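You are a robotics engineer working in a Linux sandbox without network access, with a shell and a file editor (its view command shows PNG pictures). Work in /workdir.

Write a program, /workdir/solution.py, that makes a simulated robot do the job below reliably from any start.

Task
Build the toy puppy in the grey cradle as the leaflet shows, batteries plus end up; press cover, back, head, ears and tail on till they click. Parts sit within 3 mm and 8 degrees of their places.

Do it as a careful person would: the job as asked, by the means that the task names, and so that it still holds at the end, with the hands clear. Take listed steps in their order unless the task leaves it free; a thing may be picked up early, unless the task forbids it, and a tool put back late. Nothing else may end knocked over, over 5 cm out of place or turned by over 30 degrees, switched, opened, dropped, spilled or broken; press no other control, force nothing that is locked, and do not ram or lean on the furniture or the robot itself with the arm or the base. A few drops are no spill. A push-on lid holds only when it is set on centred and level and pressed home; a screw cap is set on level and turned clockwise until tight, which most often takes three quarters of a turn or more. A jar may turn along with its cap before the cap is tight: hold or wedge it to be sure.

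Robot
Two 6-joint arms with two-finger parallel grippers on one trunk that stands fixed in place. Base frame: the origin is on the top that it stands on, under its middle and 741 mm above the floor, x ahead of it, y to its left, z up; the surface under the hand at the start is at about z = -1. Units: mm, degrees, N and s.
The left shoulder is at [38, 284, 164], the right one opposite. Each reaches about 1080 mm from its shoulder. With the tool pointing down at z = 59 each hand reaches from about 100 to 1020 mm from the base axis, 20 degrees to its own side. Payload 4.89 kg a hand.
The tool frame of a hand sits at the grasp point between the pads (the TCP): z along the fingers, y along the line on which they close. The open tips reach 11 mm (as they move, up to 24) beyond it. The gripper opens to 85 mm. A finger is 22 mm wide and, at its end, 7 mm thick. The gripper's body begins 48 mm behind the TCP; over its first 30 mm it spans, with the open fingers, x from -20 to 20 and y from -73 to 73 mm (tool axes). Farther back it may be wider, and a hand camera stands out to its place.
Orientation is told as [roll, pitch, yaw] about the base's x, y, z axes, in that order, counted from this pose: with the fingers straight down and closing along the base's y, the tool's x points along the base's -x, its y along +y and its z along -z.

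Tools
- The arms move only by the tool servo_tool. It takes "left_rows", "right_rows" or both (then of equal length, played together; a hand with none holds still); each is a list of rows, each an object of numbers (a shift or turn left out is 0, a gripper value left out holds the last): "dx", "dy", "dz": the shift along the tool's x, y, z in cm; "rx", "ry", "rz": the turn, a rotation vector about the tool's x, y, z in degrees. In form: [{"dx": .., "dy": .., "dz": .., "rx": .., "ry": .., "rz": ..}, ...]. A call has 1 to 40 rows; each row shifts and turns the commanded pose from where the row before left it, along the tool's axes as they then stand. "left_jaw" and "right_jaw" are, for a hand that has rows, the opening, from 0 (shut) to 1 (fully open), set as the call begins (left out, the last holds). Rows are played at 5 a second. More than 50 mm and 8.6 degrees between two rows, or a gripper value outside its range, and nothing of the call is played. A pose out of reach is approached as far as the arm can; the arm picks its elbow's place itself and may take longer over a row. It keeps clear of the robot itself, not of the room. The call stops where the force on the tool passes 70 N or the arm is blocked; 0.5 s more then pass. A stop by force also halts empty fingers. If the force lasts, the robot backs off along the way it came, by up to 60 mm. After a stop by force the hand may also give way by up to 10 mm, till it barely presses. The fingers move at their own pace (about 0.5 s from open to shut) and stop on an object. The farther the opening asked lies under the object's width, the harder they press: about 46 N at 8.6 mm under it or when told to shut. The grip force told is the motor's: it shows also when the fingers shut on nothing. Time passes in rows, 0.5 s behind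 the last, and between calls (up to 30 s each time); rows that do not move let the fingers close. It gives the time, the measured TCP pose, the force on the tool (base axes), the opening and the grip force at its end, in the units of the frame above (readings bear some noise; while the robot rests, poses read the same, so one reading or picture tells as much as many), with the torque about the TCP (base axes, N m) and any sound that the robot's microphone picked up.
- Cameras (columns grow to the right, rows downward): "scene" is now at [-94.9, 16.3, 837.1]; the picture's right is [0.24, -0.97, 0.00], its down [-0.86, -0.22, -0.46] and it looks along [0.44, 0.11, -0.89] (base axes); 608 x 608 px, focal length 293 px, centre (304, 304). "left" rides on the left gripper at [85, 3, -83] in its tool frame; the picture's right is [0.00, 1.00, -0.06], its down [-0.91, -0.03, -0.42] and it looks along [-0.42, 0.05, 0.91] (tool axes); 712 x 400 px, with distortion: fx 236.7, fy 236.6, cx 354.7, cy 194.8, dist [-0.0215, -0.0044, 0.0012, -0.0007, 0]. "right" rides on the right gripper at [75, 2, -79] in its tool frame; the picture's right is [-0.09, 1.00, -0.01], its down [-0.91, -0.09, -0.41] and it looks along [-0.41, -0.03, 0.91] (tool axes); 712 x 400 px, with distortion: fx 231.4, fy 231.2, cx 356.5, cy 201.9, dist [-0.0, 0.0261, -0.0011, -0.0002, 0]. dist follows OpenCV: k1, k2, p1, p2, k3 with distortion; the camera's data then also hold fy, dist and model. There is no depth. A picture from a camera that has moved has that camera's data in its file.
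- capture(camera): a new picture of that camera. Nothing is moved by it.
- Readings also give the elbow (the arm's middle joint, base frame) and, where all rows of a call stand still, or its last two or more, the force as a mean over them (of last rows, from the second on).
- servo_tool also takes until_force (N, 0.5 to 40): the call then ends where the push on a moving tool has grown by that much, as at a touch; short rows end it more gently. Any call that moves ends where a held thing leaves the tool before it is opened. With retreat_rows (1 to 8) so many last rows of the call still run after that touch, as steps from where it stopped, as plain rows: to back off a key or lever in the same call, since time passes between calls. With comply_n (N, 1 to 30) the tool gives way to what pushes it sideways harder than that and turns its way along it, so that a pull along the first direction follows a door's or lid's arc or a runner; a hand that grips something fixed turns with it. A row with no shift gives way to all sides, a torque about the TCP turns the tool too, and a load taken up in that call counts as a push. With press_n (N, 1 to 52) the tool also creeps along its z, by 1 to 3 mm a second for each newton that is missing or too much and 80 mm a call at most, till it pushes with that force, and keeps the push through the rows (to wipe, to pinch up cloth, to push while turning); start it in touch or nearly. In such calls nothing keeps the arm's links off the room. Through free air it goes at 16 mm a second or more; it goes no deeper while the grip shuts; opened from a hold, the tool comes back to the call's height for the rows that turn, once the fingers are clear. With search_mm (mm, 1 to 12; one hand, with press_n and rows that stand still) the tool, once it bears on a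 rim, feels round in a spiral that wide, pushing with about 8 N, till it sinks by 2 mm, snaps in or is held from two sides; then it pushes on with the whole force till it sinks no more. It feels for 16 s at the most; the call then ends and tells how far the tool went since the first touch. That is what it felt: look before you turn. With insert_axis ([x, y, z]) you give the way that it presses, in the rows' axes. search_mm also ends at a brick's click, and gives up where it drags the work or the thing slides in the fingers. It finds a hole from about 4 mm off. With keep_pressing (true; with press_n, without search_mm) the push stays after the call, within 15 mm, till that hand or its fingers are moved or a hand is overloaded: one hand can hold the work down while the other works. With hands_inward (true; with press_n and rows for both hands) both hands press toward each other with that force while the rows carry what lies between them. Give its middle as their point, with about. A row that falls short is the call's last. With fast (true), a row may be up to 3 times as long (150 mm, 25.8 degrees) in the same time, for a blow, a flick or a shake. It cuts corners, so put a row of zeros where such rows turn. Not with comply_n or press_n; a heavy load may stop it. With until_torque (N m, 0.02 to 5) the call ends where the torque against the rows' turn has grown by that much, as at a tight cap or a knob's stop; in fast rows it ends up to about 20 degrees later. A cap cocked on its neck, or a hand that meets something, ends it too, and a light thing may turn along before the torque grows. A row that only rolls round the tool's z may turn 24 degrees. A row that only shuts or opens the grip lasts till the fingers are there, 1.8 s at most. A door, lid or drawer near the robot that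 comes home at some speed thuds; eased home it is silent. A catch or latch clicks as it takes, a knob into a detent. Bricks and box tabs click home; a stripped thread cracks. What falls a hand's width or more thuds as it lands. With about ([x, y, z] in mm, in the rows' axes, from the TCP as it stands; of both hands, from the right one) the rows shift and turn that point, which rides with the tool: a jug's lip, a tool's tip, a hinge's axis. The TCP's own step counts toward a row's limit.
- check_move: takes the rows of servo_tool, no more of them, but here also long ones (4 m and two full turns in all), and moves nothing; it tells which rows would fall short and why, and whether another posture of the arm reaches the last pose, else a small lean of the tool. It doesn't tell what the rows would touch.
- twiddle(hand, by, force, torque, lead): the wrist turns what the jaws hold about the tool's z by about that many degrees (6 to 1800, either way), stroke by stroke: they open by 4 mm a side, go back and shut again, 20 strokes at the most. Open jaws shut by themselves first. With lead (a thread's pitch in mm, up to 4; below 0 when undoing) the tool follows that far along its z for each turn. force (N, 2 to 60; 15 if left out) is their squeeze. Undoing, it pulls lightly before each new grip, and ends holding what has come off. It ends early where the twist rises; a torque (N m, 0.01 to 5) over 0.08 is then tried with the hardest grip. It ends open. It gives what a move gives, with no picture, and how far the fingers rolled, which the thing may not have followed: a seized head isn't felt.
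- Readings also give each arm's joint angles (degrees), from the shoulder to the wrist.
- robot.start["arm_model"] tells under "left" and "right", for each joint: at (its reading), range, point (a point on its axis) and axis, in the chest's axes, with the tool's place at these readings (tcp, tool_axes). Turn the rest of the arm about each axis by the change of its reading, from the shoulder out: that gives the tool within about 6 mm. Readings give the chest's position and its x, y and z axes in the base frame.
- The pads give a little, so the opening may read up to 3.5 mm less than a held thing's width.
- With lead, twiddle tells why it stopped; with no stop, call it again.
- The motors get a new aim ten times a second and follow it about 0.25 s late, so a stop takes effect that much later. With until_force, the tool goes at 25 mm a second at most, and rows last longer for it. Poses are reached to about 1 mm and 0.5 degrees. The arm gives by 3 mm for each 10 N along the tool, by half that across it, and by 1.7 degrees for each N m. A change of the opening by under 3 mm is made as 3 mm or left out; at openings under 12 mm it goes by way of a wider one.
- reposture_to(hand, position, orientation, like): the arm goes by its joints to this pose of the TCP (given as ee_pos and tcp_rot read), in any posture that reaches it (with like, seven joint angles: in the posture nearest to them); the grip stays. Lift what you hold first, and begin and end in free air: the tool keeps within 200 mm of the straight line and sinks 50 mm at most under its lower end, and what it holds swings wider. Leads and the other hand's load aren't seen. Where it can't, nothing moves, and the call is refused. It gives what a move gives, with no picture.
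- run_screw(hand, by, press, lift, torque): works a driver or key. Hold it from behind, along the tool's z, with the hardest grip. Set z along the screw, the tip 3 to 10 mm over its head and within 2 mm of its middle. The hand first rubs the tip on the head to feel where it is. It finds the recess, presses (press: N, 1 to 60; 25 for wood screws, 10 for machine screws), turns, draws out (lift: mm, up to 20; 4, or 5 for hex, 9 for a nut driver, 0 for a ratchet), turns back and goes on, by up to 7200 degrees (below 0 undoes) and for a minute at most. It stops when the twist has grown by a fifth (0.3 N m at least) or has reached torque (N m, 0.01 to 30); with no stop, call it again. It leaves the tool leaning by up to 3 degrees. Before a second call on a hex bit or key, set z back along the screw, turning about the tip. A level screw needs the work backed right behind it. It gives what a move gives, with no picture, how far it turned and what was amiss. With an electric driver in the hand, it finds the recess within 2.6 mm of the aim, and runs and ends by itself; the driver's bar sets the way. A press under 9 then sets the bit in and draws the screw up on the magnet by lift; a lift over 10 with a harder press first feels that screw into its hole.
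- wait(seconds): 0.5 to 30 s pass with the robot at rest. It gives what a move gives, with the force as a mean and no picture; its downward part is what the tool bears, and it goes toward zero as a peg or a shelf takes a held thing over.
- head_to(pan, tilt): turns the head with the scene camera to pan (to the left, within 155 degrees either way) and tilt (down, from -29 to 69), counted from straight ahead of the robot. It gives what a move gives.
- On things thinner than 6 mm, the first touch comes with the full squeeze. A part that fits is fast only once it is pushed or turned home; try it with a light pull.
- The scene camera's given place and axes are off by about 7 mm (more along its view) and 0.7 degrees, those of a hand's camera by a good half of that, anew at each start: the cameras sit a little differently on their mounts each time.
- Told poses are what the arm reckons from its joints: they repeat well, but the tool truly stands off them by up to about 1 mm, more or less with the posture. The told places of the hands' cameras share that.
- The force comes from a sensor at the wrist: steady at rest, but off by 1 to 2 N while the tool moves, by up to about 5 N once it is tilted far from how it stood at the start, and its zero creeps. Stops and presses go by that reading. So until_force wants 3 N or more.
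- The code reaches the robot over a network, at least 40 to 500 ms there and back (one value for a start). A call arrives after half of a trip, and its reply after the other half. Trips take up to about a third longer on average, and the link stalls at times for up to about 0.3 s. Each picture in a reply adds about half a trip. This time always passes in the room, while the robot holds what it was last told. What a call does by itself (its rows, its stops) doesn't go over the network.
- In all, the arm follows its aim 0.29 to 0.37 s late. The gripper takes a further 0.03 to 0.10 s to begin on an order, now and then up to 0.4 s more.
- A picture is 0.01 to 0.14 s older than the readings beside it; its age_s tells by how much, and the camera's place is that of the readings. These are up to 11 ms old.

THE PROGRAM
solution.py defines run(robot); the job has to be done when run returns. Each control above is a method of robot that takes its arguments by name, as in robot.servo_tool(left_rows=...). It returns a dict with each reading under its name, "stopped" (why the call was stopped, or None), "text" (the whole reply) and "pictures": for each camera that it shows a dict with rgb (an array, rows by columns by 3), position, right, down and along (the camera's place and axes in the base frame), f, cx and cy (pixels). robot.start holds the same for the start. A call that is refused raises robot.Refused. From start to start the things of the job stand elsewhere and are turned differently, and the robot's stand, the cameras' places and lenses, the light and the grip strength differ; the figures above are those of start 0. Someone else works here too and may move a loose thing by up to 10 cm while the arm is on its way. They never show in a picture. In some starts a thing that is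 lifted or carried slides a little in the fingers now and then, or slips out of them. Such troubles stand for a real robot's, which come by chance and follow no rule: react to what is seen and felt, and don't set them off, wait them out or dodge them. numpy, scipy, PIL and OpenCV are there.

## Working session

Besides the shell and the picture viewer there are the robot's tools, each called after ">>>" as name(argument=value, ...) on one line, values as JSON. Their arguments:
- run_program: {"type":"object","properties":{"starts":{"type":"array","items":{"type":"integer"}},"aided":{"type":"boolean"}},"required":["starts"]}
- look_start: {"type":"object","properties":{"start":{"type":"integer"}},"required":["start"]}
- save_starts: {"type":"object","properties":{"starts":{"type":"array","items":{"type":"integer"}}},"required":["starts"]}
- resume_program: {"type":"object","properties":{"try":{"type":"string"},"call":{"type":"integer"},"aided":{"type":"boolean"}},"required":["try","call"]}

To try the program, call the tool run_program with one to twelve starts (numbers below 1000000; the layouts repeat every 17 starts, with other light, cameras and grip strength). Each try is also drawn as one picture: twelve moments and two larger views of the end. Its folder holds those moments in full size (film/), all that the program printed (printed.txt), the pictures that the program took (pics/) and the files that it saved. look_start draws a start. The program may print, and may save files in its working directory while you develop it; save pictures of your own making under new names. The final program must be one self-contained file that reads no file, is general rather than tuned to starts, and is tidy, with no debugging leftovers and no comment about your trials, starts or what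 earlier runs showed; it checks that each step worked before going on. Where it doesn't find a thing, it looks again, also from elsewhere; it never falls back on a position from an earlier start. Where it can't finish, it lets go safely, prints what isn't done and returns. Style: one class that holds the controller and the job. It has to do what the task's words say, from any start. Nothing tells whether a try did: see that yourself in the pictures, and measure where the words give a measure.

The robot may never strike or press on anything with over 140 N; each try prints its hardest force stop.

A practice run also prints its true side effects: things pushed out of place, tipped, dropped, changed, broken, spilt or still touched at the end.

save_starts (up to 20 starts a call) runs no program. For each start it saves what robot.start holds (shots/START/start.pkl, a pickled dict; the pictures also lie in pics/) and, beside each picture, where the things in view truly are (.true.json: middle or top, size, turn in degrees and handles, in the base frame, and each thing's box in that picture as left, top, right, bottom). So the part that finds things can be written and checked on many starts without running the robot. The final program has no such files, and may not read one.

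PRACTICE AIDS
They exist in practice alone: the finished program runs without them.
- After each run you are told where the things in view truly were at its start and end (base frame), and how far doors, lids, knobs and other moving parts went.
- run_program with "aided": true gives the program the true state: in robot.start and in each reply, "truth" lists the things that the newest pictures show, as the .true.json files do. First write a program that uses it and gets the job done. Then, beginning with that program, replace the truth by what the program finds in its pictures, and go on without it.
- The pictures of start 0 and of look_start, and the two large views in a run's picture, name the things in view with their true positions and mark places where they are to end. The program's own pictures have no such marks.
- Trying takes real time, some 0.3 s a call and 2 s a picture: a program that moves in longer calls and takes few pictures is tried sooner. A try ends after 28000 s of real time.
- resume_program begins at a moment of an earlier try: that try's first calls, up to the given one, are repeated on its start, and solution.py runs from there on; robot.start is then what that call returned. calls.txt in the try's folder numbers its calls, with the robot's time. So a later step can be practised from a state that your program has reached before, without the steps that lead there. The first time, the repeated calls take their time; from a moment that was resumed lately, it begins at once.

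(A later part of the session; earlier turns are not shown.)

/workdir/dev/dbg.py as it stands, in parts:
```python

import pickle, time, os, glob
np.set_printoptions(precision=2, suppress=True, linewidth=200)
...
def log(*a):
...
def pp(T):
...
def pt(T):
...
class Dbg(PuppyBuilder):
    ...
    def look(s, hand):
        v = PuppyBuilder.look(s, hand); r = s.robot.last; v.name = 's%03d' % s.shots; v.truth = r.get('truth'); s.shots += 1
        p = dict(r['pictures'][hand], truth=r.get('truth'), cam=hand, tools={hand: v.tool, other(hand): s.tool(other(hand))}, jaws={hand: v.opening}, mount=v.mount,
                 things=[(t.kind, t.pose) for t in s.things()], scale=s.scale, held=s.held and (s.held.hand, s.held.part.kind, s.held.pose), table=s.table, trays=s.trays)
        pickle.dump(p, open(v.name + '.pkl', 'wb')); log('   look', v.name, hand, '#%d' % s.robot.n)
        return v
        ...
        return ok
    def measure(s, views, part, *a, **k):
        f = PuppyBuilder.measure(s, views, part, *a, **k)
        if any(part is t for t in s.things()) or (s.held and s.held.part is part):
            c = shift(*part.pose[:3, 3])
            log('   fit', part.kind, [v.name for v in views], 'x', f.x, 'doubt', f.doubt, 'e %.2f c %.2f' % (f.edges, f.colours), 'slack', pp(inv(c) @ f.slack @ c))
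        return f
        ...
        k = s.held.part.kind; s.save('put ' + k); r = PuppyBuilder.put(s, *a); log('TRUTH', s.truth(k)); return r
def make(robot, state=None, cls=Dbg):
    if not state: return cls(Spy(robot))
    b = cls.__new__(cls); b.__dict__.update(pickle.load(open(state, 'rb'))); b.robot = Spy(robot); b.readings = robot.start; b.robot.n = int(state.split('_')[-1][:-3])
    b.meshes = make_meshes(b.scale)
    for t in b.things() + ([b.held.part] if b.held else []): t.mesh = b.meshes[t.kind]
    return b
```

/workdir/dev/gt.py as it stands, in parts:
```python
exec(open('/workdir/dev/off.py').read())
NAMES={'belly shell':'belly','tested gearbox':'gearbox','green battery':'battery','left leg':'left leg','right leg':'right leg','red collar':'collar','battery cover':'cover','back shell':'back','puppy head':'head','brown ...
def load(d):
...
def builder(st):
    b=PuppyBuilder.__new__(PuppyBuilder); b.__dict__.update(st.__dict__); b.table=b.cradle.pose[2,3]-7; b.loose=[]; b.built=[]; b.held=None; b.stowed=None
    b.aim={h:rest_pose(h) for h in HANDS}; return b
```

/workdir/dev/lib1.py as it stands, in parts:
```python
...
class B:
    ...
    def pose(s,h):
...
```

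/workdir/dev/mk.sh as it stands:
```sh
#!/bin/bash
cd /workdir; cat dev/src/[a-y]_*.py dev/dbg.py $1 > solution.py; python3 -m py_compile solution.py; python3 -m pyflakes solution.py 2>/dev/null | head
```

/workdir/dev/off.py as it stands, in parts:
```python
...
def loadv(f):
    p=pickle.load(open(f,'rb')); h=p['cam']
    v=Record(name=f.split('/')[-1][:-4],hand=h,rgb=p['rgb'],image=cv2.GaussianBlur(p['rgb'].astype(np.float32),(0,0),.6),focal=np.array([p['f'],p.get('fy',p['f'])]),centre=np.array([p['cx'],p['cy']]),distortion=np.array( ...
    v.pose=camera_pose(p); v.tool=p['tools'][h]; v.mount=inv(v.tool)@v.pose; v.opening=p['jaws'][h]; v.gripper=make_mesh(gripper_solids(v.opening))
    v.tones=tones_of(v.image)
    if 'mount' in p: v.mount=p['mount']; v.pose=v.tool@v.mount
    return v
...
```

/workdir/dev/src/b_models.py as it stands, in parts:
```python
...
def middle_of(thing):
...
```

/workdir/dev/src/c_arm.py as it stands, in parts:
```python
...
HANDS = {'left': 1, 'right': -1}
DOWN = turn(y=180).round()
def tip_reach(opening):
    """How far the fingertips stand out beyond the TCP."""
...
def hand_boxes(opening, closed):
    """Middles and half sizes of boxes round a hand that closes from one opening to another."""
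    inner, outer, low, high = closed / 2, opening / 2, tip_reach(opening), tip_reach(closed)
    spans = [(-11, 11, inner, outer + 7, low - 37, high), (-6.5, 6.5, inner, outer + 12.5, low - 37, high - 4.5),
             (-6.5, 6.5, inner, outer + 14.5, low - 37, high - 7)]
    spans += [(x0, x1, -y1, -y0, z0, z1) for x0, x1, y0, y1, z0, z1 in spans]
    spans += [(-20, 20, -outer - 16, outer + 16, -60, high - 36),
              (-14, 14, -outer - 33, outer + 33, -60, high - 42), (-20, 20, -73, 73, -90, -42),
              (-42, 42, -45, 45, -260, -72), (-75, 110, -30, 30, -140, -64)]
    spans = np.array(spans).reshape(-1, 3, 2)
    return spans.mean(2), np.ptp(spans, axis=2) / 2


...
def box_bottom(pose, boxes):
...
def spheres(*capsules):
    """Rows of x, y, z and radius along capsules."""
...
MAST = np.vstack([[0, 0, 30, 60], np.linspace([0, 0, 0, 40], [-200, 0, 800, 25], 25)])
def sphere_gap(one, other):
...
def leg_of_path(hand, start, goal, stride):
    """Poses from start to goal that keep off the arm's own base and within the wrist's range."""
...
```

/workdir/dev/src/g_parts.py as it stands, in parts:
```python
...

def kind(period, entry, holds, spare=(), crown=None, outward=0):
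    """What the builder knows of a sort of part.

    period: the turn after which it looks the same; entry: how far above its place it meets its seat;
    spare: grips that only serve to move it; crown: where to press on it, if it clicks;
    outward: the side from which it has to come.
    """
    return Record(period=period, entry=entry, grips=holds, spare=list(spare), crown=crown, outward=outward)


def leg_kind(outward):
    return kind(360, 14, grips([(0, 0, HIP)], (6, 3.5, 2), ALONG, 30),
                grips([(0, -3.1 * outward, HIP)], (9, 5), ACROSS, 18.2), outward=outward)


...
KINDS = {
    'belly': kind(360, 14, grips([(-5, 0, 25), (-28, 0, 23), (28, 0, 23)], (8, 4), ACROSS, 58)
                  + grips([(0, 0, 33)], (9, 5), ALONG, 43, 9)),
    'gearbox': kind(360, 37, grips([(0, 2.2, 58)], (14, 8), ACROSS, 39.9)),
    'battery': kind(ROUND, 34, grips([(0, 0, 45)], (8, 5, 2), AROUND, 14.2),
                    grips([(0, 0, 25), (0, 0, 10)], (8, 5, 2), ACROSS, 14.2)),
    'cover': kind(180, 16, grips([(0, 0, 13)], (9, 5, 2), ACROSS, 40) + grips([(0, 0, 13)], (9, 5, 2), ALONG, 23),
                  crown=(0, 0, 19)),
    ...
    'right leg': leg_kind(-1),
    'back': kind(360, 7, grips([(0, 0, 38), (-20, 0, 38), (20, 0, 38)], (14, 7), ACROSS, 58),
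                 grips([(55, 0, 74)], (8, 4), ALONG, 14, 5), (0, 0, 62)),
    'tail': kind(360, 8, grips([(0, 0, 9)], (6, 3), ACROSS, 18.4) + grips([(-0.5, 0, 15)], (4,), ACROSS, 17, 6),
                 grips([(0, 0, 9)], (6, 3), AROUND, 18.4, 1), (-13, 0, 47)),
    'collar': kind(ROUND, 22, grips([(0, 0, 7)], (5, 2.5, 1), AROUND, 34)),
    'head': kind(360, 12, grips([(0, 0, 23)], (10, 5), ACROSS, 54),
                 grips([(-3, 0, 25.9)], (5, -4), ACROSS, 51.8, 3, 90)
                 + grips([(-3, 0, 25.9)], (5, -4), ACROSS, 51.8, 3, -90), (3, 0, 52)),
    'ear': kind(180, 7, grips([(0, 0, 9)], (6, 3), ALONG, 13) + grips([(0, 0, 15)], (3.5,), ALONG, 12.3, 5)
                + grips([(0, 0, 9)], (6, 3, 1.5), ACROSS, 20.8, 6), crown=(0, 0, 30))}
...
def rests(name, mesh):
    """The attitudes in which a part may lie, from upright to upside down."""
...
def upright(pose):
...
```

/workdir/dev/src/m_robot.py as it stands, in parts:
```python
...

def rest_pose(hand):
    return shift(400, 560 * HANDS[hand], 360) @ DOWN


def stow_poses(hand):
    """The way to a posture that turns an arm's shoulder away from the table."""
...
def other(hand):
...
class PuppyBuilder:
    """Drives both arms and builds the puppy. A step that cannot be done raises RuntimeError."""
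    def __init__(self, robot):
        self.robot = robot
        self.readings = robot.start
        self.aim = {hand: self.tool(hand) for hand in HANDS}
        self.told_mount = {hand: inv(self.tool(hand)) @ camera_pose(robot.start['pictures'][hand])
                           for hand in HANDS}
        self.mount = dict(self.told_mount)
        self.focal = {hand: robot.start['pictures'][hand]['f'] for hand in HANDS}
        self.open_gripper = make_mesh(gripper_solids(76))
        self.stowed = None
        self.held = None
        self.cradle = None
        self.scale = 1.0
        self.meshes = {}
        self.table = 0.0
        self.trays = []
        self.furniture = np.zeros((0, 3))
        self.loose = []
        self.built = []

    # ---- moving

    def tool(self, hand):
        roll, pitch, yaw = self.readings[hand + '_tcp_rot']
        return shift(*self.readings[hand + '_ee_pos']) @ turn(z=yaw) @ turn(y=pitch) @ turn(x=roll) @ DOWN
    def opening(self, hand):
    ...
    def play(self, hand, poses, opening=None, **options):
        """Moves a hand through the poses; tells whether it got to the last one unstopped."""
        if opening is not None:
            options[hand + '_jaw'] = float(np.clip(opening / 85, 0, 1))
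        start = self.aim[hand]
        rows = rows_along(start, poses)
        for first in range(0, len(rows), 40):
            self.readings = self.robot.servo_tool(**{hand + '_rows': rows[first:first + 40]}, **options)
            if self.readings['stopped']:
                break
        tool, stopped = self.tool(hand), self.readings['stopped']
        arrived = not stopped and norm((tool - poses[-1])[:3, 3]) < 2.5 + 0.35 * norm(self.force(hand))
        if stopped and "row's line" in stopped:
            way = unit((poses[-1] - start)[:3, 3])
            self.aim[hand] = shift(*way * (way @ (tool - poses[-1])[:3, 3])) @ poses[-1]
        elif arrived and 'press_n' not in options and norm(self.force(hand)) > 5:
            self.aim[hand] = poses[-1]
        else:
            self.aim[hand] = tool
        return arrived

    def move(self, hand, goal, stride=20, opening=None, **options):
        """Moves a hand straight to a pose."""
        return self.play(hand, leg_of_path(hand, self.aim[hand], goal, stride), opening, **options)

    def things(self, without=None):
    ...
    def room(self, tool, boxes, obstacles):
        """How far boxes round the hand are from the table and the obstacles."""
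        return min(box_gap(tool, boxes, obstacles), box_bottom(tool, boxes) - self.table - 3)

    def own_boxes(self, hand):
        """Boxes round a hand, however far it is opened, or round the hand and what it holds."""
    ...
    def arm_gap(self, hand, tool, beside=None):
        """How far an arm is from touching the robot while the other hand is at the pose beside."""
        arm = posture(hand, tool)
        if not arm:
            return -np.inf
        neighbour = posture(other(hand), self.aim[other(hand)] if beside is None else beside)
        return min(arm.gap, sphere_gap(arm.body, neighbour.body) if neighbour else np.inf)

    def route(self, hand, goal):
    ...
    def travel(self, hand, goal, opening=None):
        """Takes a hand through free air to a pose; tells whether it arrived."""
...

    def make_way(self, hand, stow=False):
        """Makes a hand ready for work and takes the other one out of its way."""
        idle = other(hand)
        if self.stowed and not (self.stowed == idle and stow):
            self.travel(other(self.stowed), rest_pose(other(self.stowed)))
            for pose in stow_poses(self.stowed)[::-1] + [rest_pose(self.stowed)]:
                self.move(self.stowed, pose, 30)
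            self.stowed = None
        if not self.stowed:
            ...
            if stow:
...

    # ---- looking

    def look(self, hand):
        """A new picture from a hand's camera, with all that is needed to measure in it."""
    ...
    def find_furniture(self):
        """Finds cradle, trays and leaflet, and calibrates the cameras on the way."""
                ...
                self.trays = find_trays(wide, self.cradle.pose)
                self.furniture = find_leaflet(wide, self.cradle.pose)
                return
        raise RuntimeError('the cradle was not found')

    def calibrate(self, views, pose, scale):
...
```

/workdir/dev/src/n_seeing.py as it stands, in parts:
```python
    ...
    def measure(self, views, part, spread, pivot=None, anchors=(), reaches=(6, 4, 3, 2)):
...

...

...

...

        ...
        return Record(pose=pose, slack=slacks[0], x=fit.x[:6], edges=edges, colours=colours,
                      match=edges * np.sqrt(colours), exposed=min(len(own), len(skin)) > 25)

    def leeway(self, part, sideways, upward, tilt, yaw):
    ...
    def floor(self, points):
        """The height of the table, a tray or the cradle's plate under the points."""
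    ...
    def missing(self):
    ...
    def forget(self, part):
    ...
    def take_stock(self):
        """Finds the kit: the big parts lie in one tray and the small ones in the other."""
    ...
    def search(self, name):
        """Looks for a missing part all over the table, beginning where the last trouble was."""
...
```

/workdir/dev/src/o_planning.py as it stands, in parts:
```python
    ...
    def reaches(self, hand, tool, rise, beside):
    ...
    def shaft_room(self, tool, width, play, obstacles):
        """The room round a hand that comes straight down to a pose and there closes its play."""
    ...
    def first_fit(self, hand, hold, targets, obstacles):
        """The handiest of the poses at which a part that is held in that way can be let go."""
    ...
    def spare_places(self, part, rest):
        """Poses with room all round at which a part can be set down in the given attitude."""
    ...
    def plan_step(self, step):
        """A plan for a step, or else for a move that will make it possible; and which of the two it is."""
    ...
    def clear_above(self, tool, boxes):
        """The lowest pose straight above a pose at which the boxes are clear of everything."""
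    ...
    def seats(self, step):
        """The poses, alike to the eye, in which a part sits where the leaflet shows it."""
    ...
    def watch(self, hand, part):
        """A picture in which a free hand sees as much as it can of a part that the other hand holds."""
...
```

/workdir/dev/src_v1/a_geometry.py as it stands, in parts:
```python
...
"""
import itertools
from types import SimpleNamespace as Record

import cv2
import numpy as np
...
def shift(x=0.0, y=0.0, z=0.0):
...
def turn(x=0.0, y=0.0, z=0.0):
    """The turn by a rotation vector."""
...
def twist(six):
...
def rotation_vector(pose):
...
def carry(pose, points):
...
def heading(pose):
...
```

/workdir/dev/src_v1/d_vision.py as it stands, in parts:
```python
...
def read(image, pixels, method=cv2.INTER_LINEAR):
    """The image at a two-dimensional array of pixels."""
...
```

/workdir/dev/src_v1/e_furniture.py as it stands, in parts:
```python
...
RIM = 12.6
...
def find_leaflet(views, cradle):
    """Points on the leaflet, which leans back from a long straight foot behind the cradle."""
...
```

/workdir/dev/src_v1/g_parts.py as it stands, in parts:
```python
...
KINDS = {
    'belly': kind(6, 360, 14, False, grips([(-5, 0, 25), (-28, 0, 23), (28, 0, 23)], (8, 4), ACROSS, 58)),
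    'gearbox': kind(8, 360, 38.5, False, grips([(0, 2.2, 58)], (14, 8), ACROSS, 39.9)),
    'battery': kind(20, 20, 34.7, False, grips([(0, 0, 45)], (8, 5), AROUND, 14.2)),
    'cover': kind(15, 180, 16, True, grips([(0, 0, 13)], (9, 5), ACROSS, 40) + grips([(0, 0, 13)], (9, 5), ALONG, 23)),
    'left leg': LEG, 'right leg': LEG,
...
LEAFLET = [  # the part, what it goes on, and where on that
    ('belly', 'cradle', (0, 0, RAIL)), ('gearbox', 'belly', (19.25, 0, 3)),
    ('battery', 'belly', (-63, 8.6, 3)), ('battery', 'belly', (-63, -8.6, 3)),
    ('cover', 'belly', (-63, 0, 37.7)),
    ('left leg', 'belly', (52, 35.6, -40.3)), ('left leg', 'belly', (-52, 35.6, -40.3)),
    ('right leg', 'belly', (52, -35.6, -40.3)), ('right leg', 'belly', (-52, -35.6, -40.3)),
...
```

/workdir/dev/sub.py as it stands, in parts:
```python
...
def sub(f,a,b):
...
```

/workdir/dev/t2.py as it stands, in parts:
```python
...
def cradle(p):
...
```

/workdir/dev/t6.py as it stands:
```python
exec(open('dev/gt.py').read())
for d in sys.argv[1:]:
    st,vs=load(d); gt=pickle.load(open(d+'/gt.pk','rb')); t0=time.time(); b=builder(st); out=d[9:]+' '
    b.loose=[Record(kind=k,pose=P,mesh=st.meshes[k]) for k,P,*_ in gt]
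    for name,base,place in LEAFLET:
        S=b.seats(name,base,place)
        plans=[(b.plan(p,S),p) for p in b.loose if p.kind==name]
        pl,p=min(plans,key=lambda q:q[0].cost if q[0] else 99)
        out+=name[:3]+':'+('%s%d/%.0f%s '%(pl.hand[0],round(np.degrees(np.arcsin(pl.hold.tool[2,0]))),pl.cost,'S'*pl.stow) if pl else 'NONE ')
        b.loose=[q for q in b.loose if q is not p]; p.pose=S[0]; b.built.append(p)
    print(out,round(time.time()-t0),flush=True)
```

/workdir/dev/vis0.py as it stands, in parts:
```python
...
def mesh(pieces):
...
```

```bash
cd /workdir; cat > /tmp/e.py <<'E'
exec(open('/workdir/dev/sub.py').read())
sub('g_',"def kind(period, entry, holds,","def kind(period, entry, match, holds,")
sub('g_',"""    spare: grips that only serve to move it; crown: where to press on it, if it clicks;
    outward: the side from which it has to come.""","""    match: how well its model has to suit the pictures; spare: grips that only serve to move it;
    crown: where to press on it, if it clicks; outward: the side from which it has to come.""")
sub('g_',"Record(period=period, entry=entry, grips=holds, spare=list(spare), crown=crown, outward=outward)","Record(period=period, entry=entry, match=match, grips=holds, spare=list(spare),\n                  crown=crown, outward=outward)")
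for a,m in (("return kind(360, 14,",.19),("'belly': kind(360, 14,",.22),("kind(360, 37,",.2),("kind(ROUND, 34,",.2),("kind(180, 16,",.3),("kind(360, 7,",.26),("kind(360, 8,",.3),("kind(ROUND, 22,",.19),("kind(360, 12,",.23),("kind(180, 7,",.23)):
    sub('g_',a,a+' %s,'%m)
sub('n_',"match=edges * np.sqrt(colours),","match=edges * np.sqrt(colours) / KINDS[part.kind].match,\n                     ")
sub('m_',"""def rest_pose(hand):""","""CONVINCING, PLAUSIBLE = 1.0, 0.75  # matches of model and pictures
ATTEMPTS = 9


def rest_pose(hand):""")
sub('m_',"""        self.built = []

""","""        self.built = []
        self.snapped = False
        self.spot = np.zeros(3)
        self.failed_grips = []

""")
sub('m_',"""            if self.readings['stopped']:
                break
""","""            self.snapped |= any(sound in str(self.readings.get('heard')) for sound in ('snap', 'click'))
            if self.readings['stopped']:
                break
""")
sub('m_',"""            self.aim[hand] = tool
        return arrived
""","""            self.aim[hand] = tool
        if self.held and (self.opening(self.held.hand) < 4 or 'held thing' in (stopped or '')):
            self.spot = carry(self.tool(self.held.hand) @ self.held.pose, self.held.part.mesh.middle)
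            self.held = None
            raise RuntimeError('it slipped out of the fingers')
        return arrived
""")
sub('m_',"< 2.5 + 0.35 * norm","< 5 + 0.35 * norm")
sub('m_',"box_bottom(tool, boxes) - self.table - 3)","box_bottom(tool, boxes) - self.floor(tool[:3, 3]) + 0.5)")
sub('m_',"""        return min(arm.gap, sphere_gap(arm.body, neighbour.body) if neighbour else np.inf)
""","""        return min(arm.gap, sphere_gap(arm.body, neighbour.body) if neighbour else np.inf,
                   sphere_gap(arm.limb, self.keep_out), (arm.limb[:, 2] - arm.limb[:, 3]).min() - self.table - 55)
""")
sub('m_',"How far an arm is from touching the robot while","How far an arm is from touching anything while")
sub('m_',"""        self.furniture = np.zeros((0, 3))
""","""        self.furniture = np.zeros((0, 3))
        self.keep_out = MAST
""")
sub('m_',"""                self.furniture = find_leaflet(wide, self.cradle.pose)
""","""                self.furniture = find_leaflet(wide, self.cradle.pose)
                puppy = spheres((*carry(self.cradle.pose, [(-60, 0, 135), (55, 0, 175)]), 35))
                self.keep_out = np.vstack([puppy, np.insert(self.furniture[::2], 3, 0, axis=1)])
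""")
s=open('/workdir/dev/src/m_robot.py').read()
a=s.index("    def make_way("); b=s.index("    # ---- looking")
s=s[:a]+'''    def go(self, hand, goal, opening=None):
        if not self.travel(hand, goal, opening):
            raise RuntimeError(f'the {hand} hand did not get to its place')

    def lift(self, hand, **options):
        """Raises a hand clear of everything; tells whether nothing held it back."""
        goal = self.clear_above(self.aim[hand], self.own_boxes(hand))
        return goal is self.aim[hand] or self.move(hand, goal, 10, **options)

    def retire(self, hand):
        """Takes a hand to its own side: high up if it is empty, low if it holds something."""
        goal = rest_pose(hand)
        if self.held and self.held.hand == hand:
            goal = self.clear_above(shift(340, 170 * HANDS[hand], 60) @ DOWN, self.own_boxes(hand))
        return norm((self.aim[hand] - goal)[:3, 3]) < 20 or self.travel(hand, goal)

    def make_way(self, hand, stow=False):
        """Makes a hand ready for work and takes the other one out of its way."""
        idle = other(hand)
        if self.stowed and not (self.stowed == idle and stow):
            self.retire(other(self.stowed))
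            self.follow(self.stowed, stow_poses(self.stowed)[::-1] + [rest_pose(self.stowed)])
            self.stowed = None
        if not self.stowed:
            if not self.retire(idle) or stow:
                self.retire(hand)
                self.retire(idle)
            if stow:
                self.stowed = idle
                self.follow(idle, [rest_pose(idle)] + stow_poses(idle))

    def follow(self, hand, stations):
        """Moves a hand along the stations, from the nearest one on."""
        nearest = np.argmin([norm((pose - self.aim[hand])[:3, 3]) for pose in stations])
        legs = itertools.pairwise([self.aim[hand]] + stations[nearest:])
        self.play(hand, [pose for start, goal in legs for pose in leg_of_path(hand, start, goal, 30)])

'''+s[b:]
open('/workdir/dev/src/m_robot.py','w').write(s)
E
python3 /tmp/e.py
cat > dev/src/p_job.py <<'E'
    # ---- picking up and setting down

    def confirm(self, view, part, reach):
        """Checks by a new picture that a part is still where it was, and corrects its pose."""
        self.forget(part)
        fit = self.measure([view], part, self.leeway(part, 2, 0, 0, 8))
        rivals = []
        if reach and upright(part.pose) and part.pose[2, 3] < self.table + RIM:
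            rivals = self.candidates([view], part.kind, shift(*middle_of(part)), reach, 1)
        if (fit.match < (PLAUSIBLE if reach else 0.6) or norm(fit.x[:2]) > 3 or abs(fit.x[5]) > 12
                or any(rival.fit.match > 1.2 * fit.match for rival in rivals)):
            raise RuntimeError('it is no longer where it was')
        part.pose = fit.pose
        self.loose.append(part)

    def pick(self, plan):
        hand, hold, part = plan.hand, plan.hold, plan.part
        self.spot = middle_of(part)
        self.failed_grips.append(part.pose @ hold.tool)
        self.make_way(hand, plan.stow)
        self.go(hand, self.clear_above(part.pose @ hold.tool, self.own_boxes(hand)), 76)
        self.confirm(self.look(hand), part, 60)
        goal = part.pose @ hold.tool
        self.move(hand, shift(z=(self.aim[hand] - goal)[2, 3] - 4) @ goal, opening=plan.opening)
        if not self.move(hand, goal, 5, until_force=5):
            self.forget(part)
            raise RuntimeError('the fingers met something on their way down')
        self.confirm(self.look(hand), part, 0)
        self.play(hand, [self.aim[hand]] * 4, 0)
        self.forget(part)
        if not -6 < self.opening(hand) - hold.width < 3:
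            self.move(hand, self.aim[hand], opening=plan.opening)
            raise RuntimeError('the fingers did not close on it as they should')
        self.held = Record(hand=hand, part=part, pose=inv(self.tool(hand)) @ part.pose, hold=hold)
        self.held.pose[1, 3] -= carry(self.held.pose, hold.point)[1]
        if not self.move(hand, shift(z=12) @ self.aim[hand], 5, until_force=20):
            self.let_go(plan.opening)
            raise RuntimeError('it is stuck')
        self.lift(hand)
        self.track_held()

    def measure_held(self, views, anchors=(), slide=(0, 0, 0, 0, 0, 0)):
        """Fits the held part to the views, starting from a supposed slide between the pads."""
        held, tool = self.held, views[0].tool
        pivot = tool @ shift(*carry(held.pose, held.hold.point))
        held.part.pose = pivot @ twist(slide) @ inv(pivot) @ tool @ held.pose
        spread = [1.5, 1, 1.5, 1, 4, 1 if KINDS[held.part.kind].period == ROUND else 3]
        return self.measure(views, held.part, spread, pivot, anchors)

    def track_held(self):
        """Sees how the held part now lies in the fingers, in which it may have slid or swung."""
        view = self.look(self.held.hand)
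        slides = [(x, 0, z, 0, swung, 0) for swung in (0, 7, -7, 15, -15, 24, -24)
                  for x, z in ((0, 0), (0, 4), (4, 0), (-4, 0), (0, -4))[:5 if abs(swung) < 10 else 2]]
        fits = [self.measure_held([view], slide=slide) for slide in slides]
        best = max(fits, key=lambda fit: fit.match * (1.08 if fit is fits[0] else 1))
        if best.match < 0.6:
            raise RuntimeError('it does not lie in the fingers as it should')
        self.held.pose, self.held.part.pose = inv(view.tool) @ best.pose, best.pose

    def present_hold(self):
        return Record(tool=inv(self.held.pose), width=self.held.hold.width)

    def let_go(self, opening=None):
        """Opens the fingers a little and lifts the hand away; gives the part."""
        held, self.held = self.held, None
        held.part.pose = self.tool(held.hand) @ held.pose
        self.spot = middle_of(held.part)
        self.move(held.hand, self.aim[held.hand], opening=opening or held.hold.width + 7)
        self.loose.append(held.part)
        self.lift(held.hand)
        self.forget(held.part)
        self.move(held.hand, self.aim[held.hand], opening=76)
        return held.part

    def set_down(self, target):
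        """Stands the held part at a pose on the table or in a tray."""
        hand = self.held.hand
        self.make_way(hand)
        self.go(hand, self.clear_above(target @ inv(self.held.pose), self.own_boxes(hand)))
        with suppress(RuntimeError):
            self.track_held()
        self.move(hand, shift(z=12) @ target @ inv(self.held.pose), 5, until_force=5)
        self.move(hand, shift(z=-24) @ self.aim[hand], 1.5, until_force=4)
        self.let_go(self.held.hold.width + 12)

    def set_aside(self):
        """Puts the held part on a free spot, as it is held."""
        held = self.held
        for rest in rests(held.part.kind, held.part.mesh):
            for targets in self.spare_places(held.part, rest):
                target = self.first_fit(held.hand, self.present_hold(), targets, self.obstacles())
                if target is not None:
                    return self.set_down(target)
        raise RuntimeError('there is no place to set it down')

    # ---- putting together

    def press(self, hand, force, **options):
        self.play(hand, [self.aim[hand]] * 8, press_n=force, insert_axis=(-self.aim[hand][2, :3]).tolist(), **options)

    def press_till_click(self, hand, lowest):
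        """Presses harder and harder until a click is heard or the hand has sunk too far, and eases off."""
        for force in (10, 17, 24, 31, 38, 45, 52):
            if self.snapped or self.tool(hand)[2, 3] < lowest:
                break
            self.press(hand, force)
        self.press(hand, 1)

    def line_up(self, seat):
        """The tool pose that brings the held part onto its seat, as both cameras see the two."""
        held = self.held
        side = self.watch(other(held.hand), held.part)
        own = self.look(held.hand)
        fit = self.measure_held([own, side] if side else [own], [self.cradle, *self.built])
        held.pose = inv(own.tool) @ fit.pose
        return fit.slack @ seat @ inv(held.pose)

    def insert(self, goal, feel):
        """Lowers the held part into its seat; tells whether it went in."""
        hand, sort = self.held.hand, KINDS[self.held.part.kind]
        entered = goal[2, 3] + (max(2.5, self.scale * sort.entry - 4) if sort.crown else 2)
        self.move(hand, shift(z=-4) @ goal, 2, until_force=6)
        if feel and self.tool(hand)[2, 3] > entered:
            self.press(hand, 12, search_mm=3)
        for force in (8, 14, 22):
            self.press(hand, force)
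            if self.tool(hand)[2, 3] < entered:
                break
        inside = self.snapped or self.tool(hand)[2, 3] < entered + 1
        if inside and sort.crown:
            self.press_till_click(hand, goal[2, 3] - 2)
        else:
            self.press(hand, 1)
        return inside

    def put(self, step, seat):
        """Puts the held part on its seat and checks that it is there."""
        hand, sort = self.held.hand, KINDS[step.name]
        over = shift(z=self.scale * sort.entry + 4)
        waiting = over @ seat @ (shift(y=13 * sort.outward) if sort.outward else shift(z=8))
        self.snapped = False
        self.make_way(hand)
        self.go(hand, self.clear_above(waiting @ inv(self.held.pose), self.own_boxes(hand)))
        for attempt in range(3):
            self.track_held()
            if self.first_fit(hand, self.present_hold(), [seat], self.obstacles()) is None:
                raise RuntimeError('it has slid too far in the fingers')
            if not self.move(hand, waiting @ inv(self.held.pose), 5, until_force=5):
                self.lift(hand)
                continue
            self.held.part.pose = waiting
            goal, back = self.line_up(seat), self.aim[hand]
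            if self.move(hand, over @ goal, 2, until_force=5) and self.insert(goal, attempt > 0):
                return self.check_seated(hand, self.let_go(), step, seat)
            self.move(hand, shift(z=(back - self.aim[hand])[2, 3]) @ self.aim[hand], 4)
            self.move(hand, back, 4)
        raise RuntimeError('it did not go into its seat')

    def inspect(self, part, seat):
        """Measures a part on the puppy with both cameras; tells whether it sits on its seat."""
        views, fits = [self.look(hand) for hand in HANDS], []
        for part.pose in seat, shift(z=4) @ seat, shift(z=9) @ seat:
            fits.append(self.measure(views, part, self.leeway(part, 2, 2, 3, 3), anchors=[self.cradle, *self.built]))
        best = max(fits, key=lambda fit: fit.match * (1.08 if fit is fits[0] else 1))
        part.pose, part.fit = best.pose, best
        return (best.match > 0.6 and norm(middle_of(part) - carry(seat, part.mesh.middle)) < 2.7
                and norm(rotation_vector(inv(seat) @ part.pose)) < 7)

    def press_on(self, hand, part):
        """Presses a part home with the tips of the shut fingers."""
        crown, obstacles = carry(part.pose, self.scale * np.array(KINDS[part.kind].crown)), self.obstacles(part)
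        tools = [shift(*crown) @ turn(z=heading(part.pose) + yaw) @ DOWN @ shift(z=-tip_reach(0))
                 for yaw in (90, -90, 0, 180)]
        self.make_way(hand)
        for tool in tools:
            if self.reaches(hand, tool, 90, None) and self.shaft_room(tool, 0, 0, obstacles) > 2:
                self.go(hand, self.clear_above(tool, self.own_boxes(hand)), 0)
                self.move(hand, shift(z=-12) @ tool, 3, until_force=5)
                self.press_till_click(hand, tool[2, 3] - 12)
                self.lift(hand)
                self.move(hand, self.aim[hand], opening=76)
                return

    def check_seated(self, hand, part, step, seat):
        """Counts a part as built if it sits on its seat and has clicked where it should."""
        seated = self.inspect(part, seat)
        if KINDS[part.kind].crown and not self.snapped and part.fit.match > 0.6 and part.pose[2, 2] > 0.99:
            self.loose.append(part)
            self.press_on(hand, part)
            self.forget(part)
        if not (seated or self.snapped):
            self.loose += [part] * (part.fit.match > CONVINCING)
            raise RuntimeError('it does not sit on its seat')
        part.step, part.clicked, part.pose = step, self.snapped, part.pose if seated else seat
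        self.built.append(part)

    def locked(self, part):
        """Whether a built part is held in place by a click, its own or another part's."""
        holder = {'battery': 'cover', 'collar': 'head'}.get(part.kind, 'back')
        return part.kind == 'belly' or part.clicked or (
            not KINDS[part.kind].crown and any(thing.kind == holder for thing in self.built))

    # ---- the job

    def steps_left(self):
        return [step for step in LEAFLET if not any(part.step is step for part in self.built)]

    def work_on(self, step):
        """Does a step, or else a move that prepares it."""
        if not any(part.kind == step.name for part in self.loose):
            self.search(step.name)
        plan, direct = self.plan_step(step)
        self.pick(plan)
        if direct:
            self.put(step, plan.target)
        else:
            self.set_down(plan.target)
            self.survey(self.spot)
        self.failed_grips.pop()

    def recover(self):
        """Frees the hands after a trouble and sees how things lie now."""
        for hand in HANDS:
            self.lift(hand)
        if self.held:
            self.set_aside()
        self.survey(self.spot)

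    def build(self):
        self.find_furniture()
        self.take_stock()
        attempts, troubled = Counter(), False
        while steps := self.steps_left():
            attempts[id(steps[0])] += 1
            if attempts[id(steps[0])] > ATTEMPTS:
                raise RuntimeError(f'the {steps[0].name} could not be fitted')
            try:
                if troubled:
                    troubled = False
                    self.recover()
                self.work_on(self.steps_left()[0])
            except (RuntimeError, self.robot.Refused) as trouble:
                print(f'{steps[0].name}: {trouble}; trying again')
                troubled = True

    def clear_hands(self):
        """Lets go of whatever is held and takes both hands away."""
        with suppress(RuntimeError, self.robot.Refused):
            if self.held:
                self.lift(self.held.hand)
                self.set_aside()
        with suppress(RuntimeError, self.robot.Refused):
            if self.held:
                hand = self.held.hand
                self.move(hand, shift(z=self.table - self.aim[hand][2, 3]) @ self.aim[hand], 5, until_force=4)
                self.let_go()
            for hand in HANDS:
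                self.lift(hand)
            for hand in HANDS:
                self.make_way(hand)

    def run(self):
        try:
            self.build()
        except (RuntimeError, LookupError, ValueError, self.robot.Refused) as trouble:
            print(f'Stopped: {trouble}')
        self.clear_hands()
        undone = [f'{step.name} not fitted' for step in self.steps_left()]
        undone += [f'{part.kind} not clicked' for part in self.built if KINDS[part.kind].crown and not part.clicked]
        print('Not done: ' + ', '.join(undone) if undone else 'The puppy is built.')
E
python3 - <<'E'
exec(open('/workdir/dev/sub.py').read())
sub('a_',"import itertools\n","import itertools\nfrom collections import Counter\nfrom contextlib import suppress\n")
s=open('/workdir/dev/dbg.py').read()
a=s.index("    def measure(s"); b=s.index("def make(")
s=s[:a]+'''    quiet = False
    def measure(s, views, part, *a, **k):
        f = PuppyBuilder.measure(s, views, part, *a, **k); c = shift(*part.pose[:3, 3])
        f.text = '%s %s x %s e %.2f c %.2f m %.2f %s' % (part.kind, ','.join(v.name for v in views), f.x.round(1), f.edges, f.colours, f.match, '' if (f.slack == np.eye(4)).all() else 'slack %s' % (inv(c) @ f.slack @ c)[:3, 3].round(1))
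        if s.quiet is False: log('   fit', f.text)
        else: s.quiet.append(f)
        return f
    def hush(s, f, *a, **k):
        old, s.quiet = s.quiet, []
        try: return f(s, *a, **k)
        finally: s.fits, s.quiet = s.quiet, old
    def candidates(s, *a, **k):
        r = s.hush(PuppyBuilder.candidates, *a, **k)
        log('   cand', a[1], [(middle_of(p).round().tolist(), round(float(p.pose[2, 2]), 1), round(float(p.fit.match), 2)) for p in sorted(r, key=lambda p: -p.fit.match)[:3]]); return r
    def track_held(s):
        h = s.held; old = h.pose
        try: s.hush(PuppyBuilder.track_held)
        finally: log('TRACK', h.part.kind, 'first %.2f best %.2f' % (s.fits[0].match, max(f.match for f in s.fits)), (carry(h.pose, h.hold.point) - carry(old, h.hold.point)).round(1), rotation_vector(h.pose @ inv(old)).round(1))
    def inspect(s, part, seat):
        r = s.hush(PuppyBuilder.inspect, part, seat); c = shift(*part.mesh.middle)
        log('INSPECT', part.kind, r, pp(inv(seat @ c) @ part.pose @ c), [round(float(f.match), 2) for f in s.fits], 'snap' * s.snapped); return r
    def survey(s, spot, *a):
        log('SURVEY', spot.round(), s.missing()); s.hush(PuppyBuilder.survey, spot, *a); log('SURVEYED', s.missing(), [(f.text[:3], round(float(f.match), 2)) for f in s.fits if f.exposed])
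    def insert(s, goal, feel):
        s.goal = goal; s.hs = []
        try: return PuppyBuilder.insert(s, goal, feel)
        finally: log('INSERT', ' '.join(s.hs), (s.tool(s.hand) - goal)[:2, 3].round(1))
    def press_on(s, hand, part):
        s.hs = []; s.save('press_on'); PuppyBuilder.press_on(s, hand, part); log('PRESS_ON', ' '.join(s.hs))
    def press(s, hand, force, **o):
        s.hand = hand
        if not s.hs: s.hs.append('touch:%.1f' % (s.tool(hand) - s.goal)[2, 3])
        PuppyBuilder.press(s, hand, force, **o); s.hs.append('%s%d(%.0f):%.1f%s' % ('S' * len(o), force, s.force(hand)[2], (s.tool(hand) - s.goal)[2, 3], '*' * ('heard' in s.readings)))
    def save(s, tag):
        d = {k: v for k, v in s.__dict__.items() if k not in ('robot', 'readings', 'fits')}; d['steps'] = [next(i for i, q in enumerate(LEAFLET) if q is p.step) for p in s.built]
        pickle.dump(d, open('state_%d.pk' % s.robot.n, 'wb')); log('STATE', tag, s.robot.n)
    def pick(s, plan):
        log('PLAN #%d t%.0f cpu%.0f' % (s.robot.n, s.readings['time'], time.process_time()), plan.part.kind, pp(plan.part.pose), plan.hand, 'cost %.1f' % plan.cost, pt(plan.hold.tool), 'stow' * plan.stow, 'w %.1f open %.1f' % (plan.hold.width, plan.opening))
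        return PuppyBuilder.pick(s, plan)
    def work_on(s, step):
        s.save('work ' + step.name)
        try: return PuppyBuilder.work_on(s, step)
        except Exception as e:
            log('TROUBLE #%d' % s.robot.n, repr(e) if isinstance(e, RuntimeError) else traceback.format_exc()); raise
    def recover(s):
        s.save('recover')
        try: return PuppyBuilder.recover(s)
        except Exception as e:
            log('TROUBLE in recover #%d' % s.robot.n, repr(e) if isinstance(e, RuntimeError) else traceback.format_exc()); raise
'''+s[b:]
s=s.replace("import pickle, time, os, glob","import pickle, time, os, glob, traceback").replace("    return b\n","    for p, i in zip(b.built, b.steps): p.step = LEAFLET[i]\n    cls.find_furniture = cls.take_stock = lambda s: None\n    return b\n")
s=s.replace("pickle.dump(p, open(v.name + '.pkl', 'wb'))","p['rgb'] = cv2.imencode('.png', p['rgb'])[1]; pickle.dump(p, open(v.name + '.pkl', 'wb'))")
open('/workdir/dev/dbg.py','w').write(s)
sub('/workdir/dev/off.py',"h=p['cam']\n","h=p['cam']\n    if p['rgb'].ndim<3: p['rgb']=cv2.imdecode(p['rgb'],1)\n")
sub('/workdir/dev/gt.py',"b.stowed=None\n","b.stowed=None; b.failed_grips=[]\n    b.keep_out=np.vstack([spheres((*carry(b.cradle.pose, [(-60, 0, 135), (55, 0, 175)]), 35)), np.insert(b.furniture[::2], 3, 0, axis=1)])\n")
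open('/workdir/dev/t6.py','w').write('''exec(open('dev/gt.py').read())
for d in sys.argv[1:]:
    st,vs=load(d); gt=pickle.load(open(d+'/gt.pk','rb')); t0=time.time(); b=builder(st); out=d[9:]+' '
    b.loose=[Record(kind=k,pose=P,mesh=st.meshes[k]) for k,P,*_ in gt]; b.cradle.mesh=st.meshes['cradle']
    for step in LEAFLET:
      for i in range(4):
        try: pl,direct=b.plan_step(step)
        except RuntimeError: out+=step.name+':NONE '; pl=Record(part=[p for p in b.loose if p.kind==step.name][0],target=b.seats(step)[0]); break
        if pl.cost>3 or not direct: out+='%s%s:%s%d/w%.0f/%.0f%s '%('' if direct else 'ASIDE ',pl.part.kind[:3],pl.hand[0],round(np.degrees(np.arcsin(pl.hold.tool[2,0]))),pl.hold.width,pl.cost,'S'*pl.stow)
        if direct: break
        pl.part.pose=pl.target; out+=str(pl.target[:2,3].round())
      p=pl.part; b.forget(p); p.pose=pl.target; b.built.append(p)
    print(out,round(time.time()-t0),flush=True)
''')
E
df -h /workdir | tail -1; ls -d runs/01[12]_start* | OMP_NUM_THREADS=1 xargs -P2 -n7 python3 dev/t6.py
```

```text
/dev/vda        252G  2.7G   79G   4% /
start4 bel:r-38/w57/8 lef:r0/w30/8S rig:r0/w30/8S tai:l25/w18/5  16
start5 bel:l-12/w45/8 tai:r25/w19/5  12
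start16 bel:l-12/w46/10 cov:r-12/w25/4 tai:l25/w20/12S ear:r25/w14/5  30
start0 bel:r0/w56/7S tai:r12/w18/4  14
start6 bel:l-12/w59/11S cov:l0/w41/4 tai:l25/w19/6  15
start1 tai:r25/w20/5 ear:r-12/w14/5  15
start7 lef:r-25/w32/13S tai:l25/w20/4 ear:l12/w13/4 ear:r0/w14/9S  24
start10 bel:l25/w62/7 tai:l-25/w20/14S ear:r-25/w13/7 ASIDE ear:r25/w22/10 [ 400. -419.] 28
start8 bel:l0/w59/7S tai:l12/w17/6 col:l0/w35/8 ear:l12/w13/4  25
start11 tai:r12/w17/3 ear:r25/w12/4  8
start9 tai:r12/w17/4 ear:l0/w11/17S  15
start2 bel:l38/w57/6 ASIDE lef:r0/w18/-1 [196. -90.]tai:r-12/w17/5 ear:r12/w13/4 ear:l0/w13/9S  16
start3 cov:r0/w39/5 tai:l25/w18/13S ear:r38/w13/6  17
```

```bash
cd /workdir; python3 - <<'E'
s=open('/workdir/dev/src/c_arm.py').read()
a=s.index("    spans = [(-11, 11"); b=s.index("    spans = np.array(spans)")
s=s[:a]+'''    spans = [(-11, 11, inner, outer + 7, low - 37, high), (-6.5, 6.5, inner, outer + 12.5, low - 37, high - 4.5),
             (-6.5, 6.5, inner, outer + 14.5, low - 37, high - 7), (-20, 20, inner, outer + 16, -60, high - 36),
             (-14, 14, inner, outer + 33, -60, high - 42)]
    spans += [(x0, x1, -y1, -y0, z0, z1) for x0, x1, y0, y1, z0, z1 in spans]
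    spans += [(-20, 20, -73, 73, -90, -42), (-42, 42, -45, 45, -260, -72), (-75, 110, -30, 30, -140, -64)]
'''+s[b:]
open('/workdir/dev/src/c_arm.py','w').write(s)
E
ls -d runs/01[12]_start* | OMP_NUM_THREADS=1 xargs -P2 -n7 python3 dev/t6.py
echo 'def run(robot):
    make(robot).run()' > dev/x1.py; bash dev/mk.sh dev/x1.py
cat > dev/lg.sh <<'E'
#!/bin/bash
grep -E "^[A-Z]|Error|File" $1/log.txt | grep -v ^STATE | sed -E 's/  */ /g; s/\[ /[/g; s/ \]/]/g; s/\[-?0\. -?0\. (-?[0-9.]*)\]/\1/' | cut -c1-${2:-170}
E
```

```text
start4 bel:r-38/w57/8 lef:r0/w30/8S rig:r0/w30/8S  15
start5 bel:l-12/w45/8  10
start6 bel:l-12/w59/11S cov:l0/w41/4  12
start16 bel:l-12/w46/10 cov:r-12/w25/4 ear:r25/w14/5  41
start0 bel:r0/w56/7S  11
start7 lef:r-25/w32/13S ear:l12/w13/4 ear:r0/w14/9S  23
start1 ear:r-12/w14/5  12
start8 bel:l0/w59/7S col:l0/w35/8 ear:l12/w13/4  25
start10 bel:l25/w62/7 ear:r-25/w13/7 ASIDE ear:r25/w22/10 [ 400. -419.] 27
start11 ear:r25/w12/4  8
start9 ear:l0/w11/17S  15
start2 bel:l38/w57/6 ASIDE lef:r0/w18/-1 [196. -90.]ear:r12/w13/4 ear:l0/w13/9S  17
start3 cov:r0/w39/5 ear:r38/w13/6  16
```

>>> run_program(starts=[16,2], aided=true)

```text
start 16: the program ran to its end; ended at 842 s after 249 calls; force stops 0; side effects: none; picture: runs/015_start16/film.png
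truly, at the start (base frame, mm): belly shell middle [226.0, 416.0, 24.0], turned -79.0 degrees; tested gearbox middle [313.0, 373.0, 44.0], turned 12.0 degrees; green battery middle [322.0, -103.0, 29.0], turned 66.0 degrees; green battery middle [352.0, -120.0, 29.0], turned -57.0 degrees; left leg middle [174.0, -86.0, 43.0], turned 45.0 degrees; left leg middle [259.0, -83.0, 43.0], turned 84.0 degrees; right leg middle [162.0, -185.0, 43.0], turned 175.0 degrees; right leg middle [225.0, -177.0, 43.0], turned -129.0 degrees; red collar middle [345.0, -271.0, 7.0], turned 76.0 degrees; battery cover middle [355.0, -192.0, 13.0], turned -136.0 degrees; back shell middle [371.0, 480.0, 47.0], turned 106.0 degrees; puppy head middle [287.0, 507.0, 30.0], turned 115.0 degrees; puppy tail middle [271.0, -232.0, 27.0], turned 58.0 degrees; body tray middle [304.0, 443.0, 4.0], turned -71.0 degrees
truly, at the end (base frame, mm): belly shell middle [418.0, -11.0, 24.0], turned -61.0 degrees; tested gearbox middle [313.0, 373.0, 44.0], turned 12.0 degrees; green battery middle [322.0, -103.0, 29.0], turned 66.0 degrees; green battery middle [352.0, -120.0, 29.0], turned -57.0 degrees; left leg middle [174.0, -86.0, 43.0], turned 45.0 degrees; left leg middle [259.0, -83.0, 43.0], turned 84.0 degrees; right leg middle [162.0, -185.0, 43.0], turned 175.0 degrees; right leg middle [225.0, -177.0, 43.0], turned -129.0 degrees; red collar middle [345.0, -271.0, 7.0], turned 76.0 degrees; battery cover middle [355.0, -192.0, 13.0], turned -136.0 degrees; back shell middle [371.0, 480.0, 47.0], turned 106.0 degrees; brown ear middle [157.0, -263.0, 18.0], turned -12.0 degrees; brown ear middle [207.0, -223.0, 18.0], turned -80.0 degrees; puppy tail middle [271.0, -232.0, 27.0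], turned 58.0 degrees; body tray middle [304.0, 443.0, 4.0], turned -71.0 degrees
belly: it does not lie in the fingers as it should; trying again
belly: it slipped out of the fingers; trying again
belly: it is no longer where it was; trying again
Stopped: the belly could not be fitted
Not done: belly not fitted, gearbox not fitted, battery not fitted, battery not fitted, cover not fitted, left leg not fitted, left leg not fitted, right leg not fitted, right leg not fitted, back not fitted, tail not fitted, collar not fitted, head not fitted, ear not fitted, ear not fitted

start 2: the program ran to its end; ended at 1474 s after 545 calls; force stops 0; side effects: none; picture: runs/015_start2/film.png
truly, at the start (base frame, mm): belly shell middle [217.0, 340.0, 15.0], turned 90.0 degrees; tested gearbox middle [311.0, 245.0, 34.0], turned 3.0 degrees; green battery middle [444.0, -174.0, 19.0], turned 83.0 degrees; green battery middle [447.0, -212.0, 19.0], turned 99.0 degrees; left leg middle [234.0, -211.0, 33.0], turned 142.0 degrees; left leg middle [271.0, -279.0, 33.0], turned -2.0 degrees; right leg middle [319.0, -197.0, 33.0], turned -179.0 degrees; right leg middle [322.0, -281.0, 33.0], turned -168.0 degrees; red collar middle [429.0, -348.0, 0.0], turned -133.0 degrees; battery cover middle [440.0, -279.0, 5.0], turned -67.0 degrees; back shell middle [384.0, 331.0, 36.0], turned 79.0 degrees; puppy head middle [303.0, 408.0, 20.0], turned 115.0 degrees; brown ear middle [250.0, -349.0, 9.0], turned 20.0 degrees; brown ear middle [286.0, -347.0, 9.0], turned -91.0 degrees; puppy tail middle [380.0, -364.0, 18.0], turned -22.0 degrees; puppy leaflet middle [632.0, 5.0, 132.0], turned -79.0 degrees
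truly, at the end (base frame, mm): belly shell middle [322.0, 23.0, 58.0], turned -85.0 degrees; left leg middle [283.0, 74.0, 36.0], turned -84.0 degrees; left leg middle [293.0, -27.0, 36.0], turned -85.0 degrees; right leg middle [361.0, -21.0, 36.0], turned -84.0 degrees; red collar middle [317.0, 77.0, 133.0], turned -157.0 degrees; back shell middle [322.0, 23.0, 109.0], turned -85.0 degrees; puppy head middle [316.0, 88.0, 164.0], turned -84.0 degrees; brown ear middle [331.0, 76.0, 197.0], turned -84.0 degrees; brown ear middle [305.0, 73.0, 198.0], turned -84.0 degrees; puppy tail middle [327.0, -39.0, 152.0], turned -85.0 degrees; body tray middle [310.0, 324.0, -3.0], turned -91.0 degrees
cover: it has slid too far in the fingers; trying again
left leg: it has slid too far in the fingers; trying again
ear: the left hand did not get to its place; trying again
The puppy is built.
```

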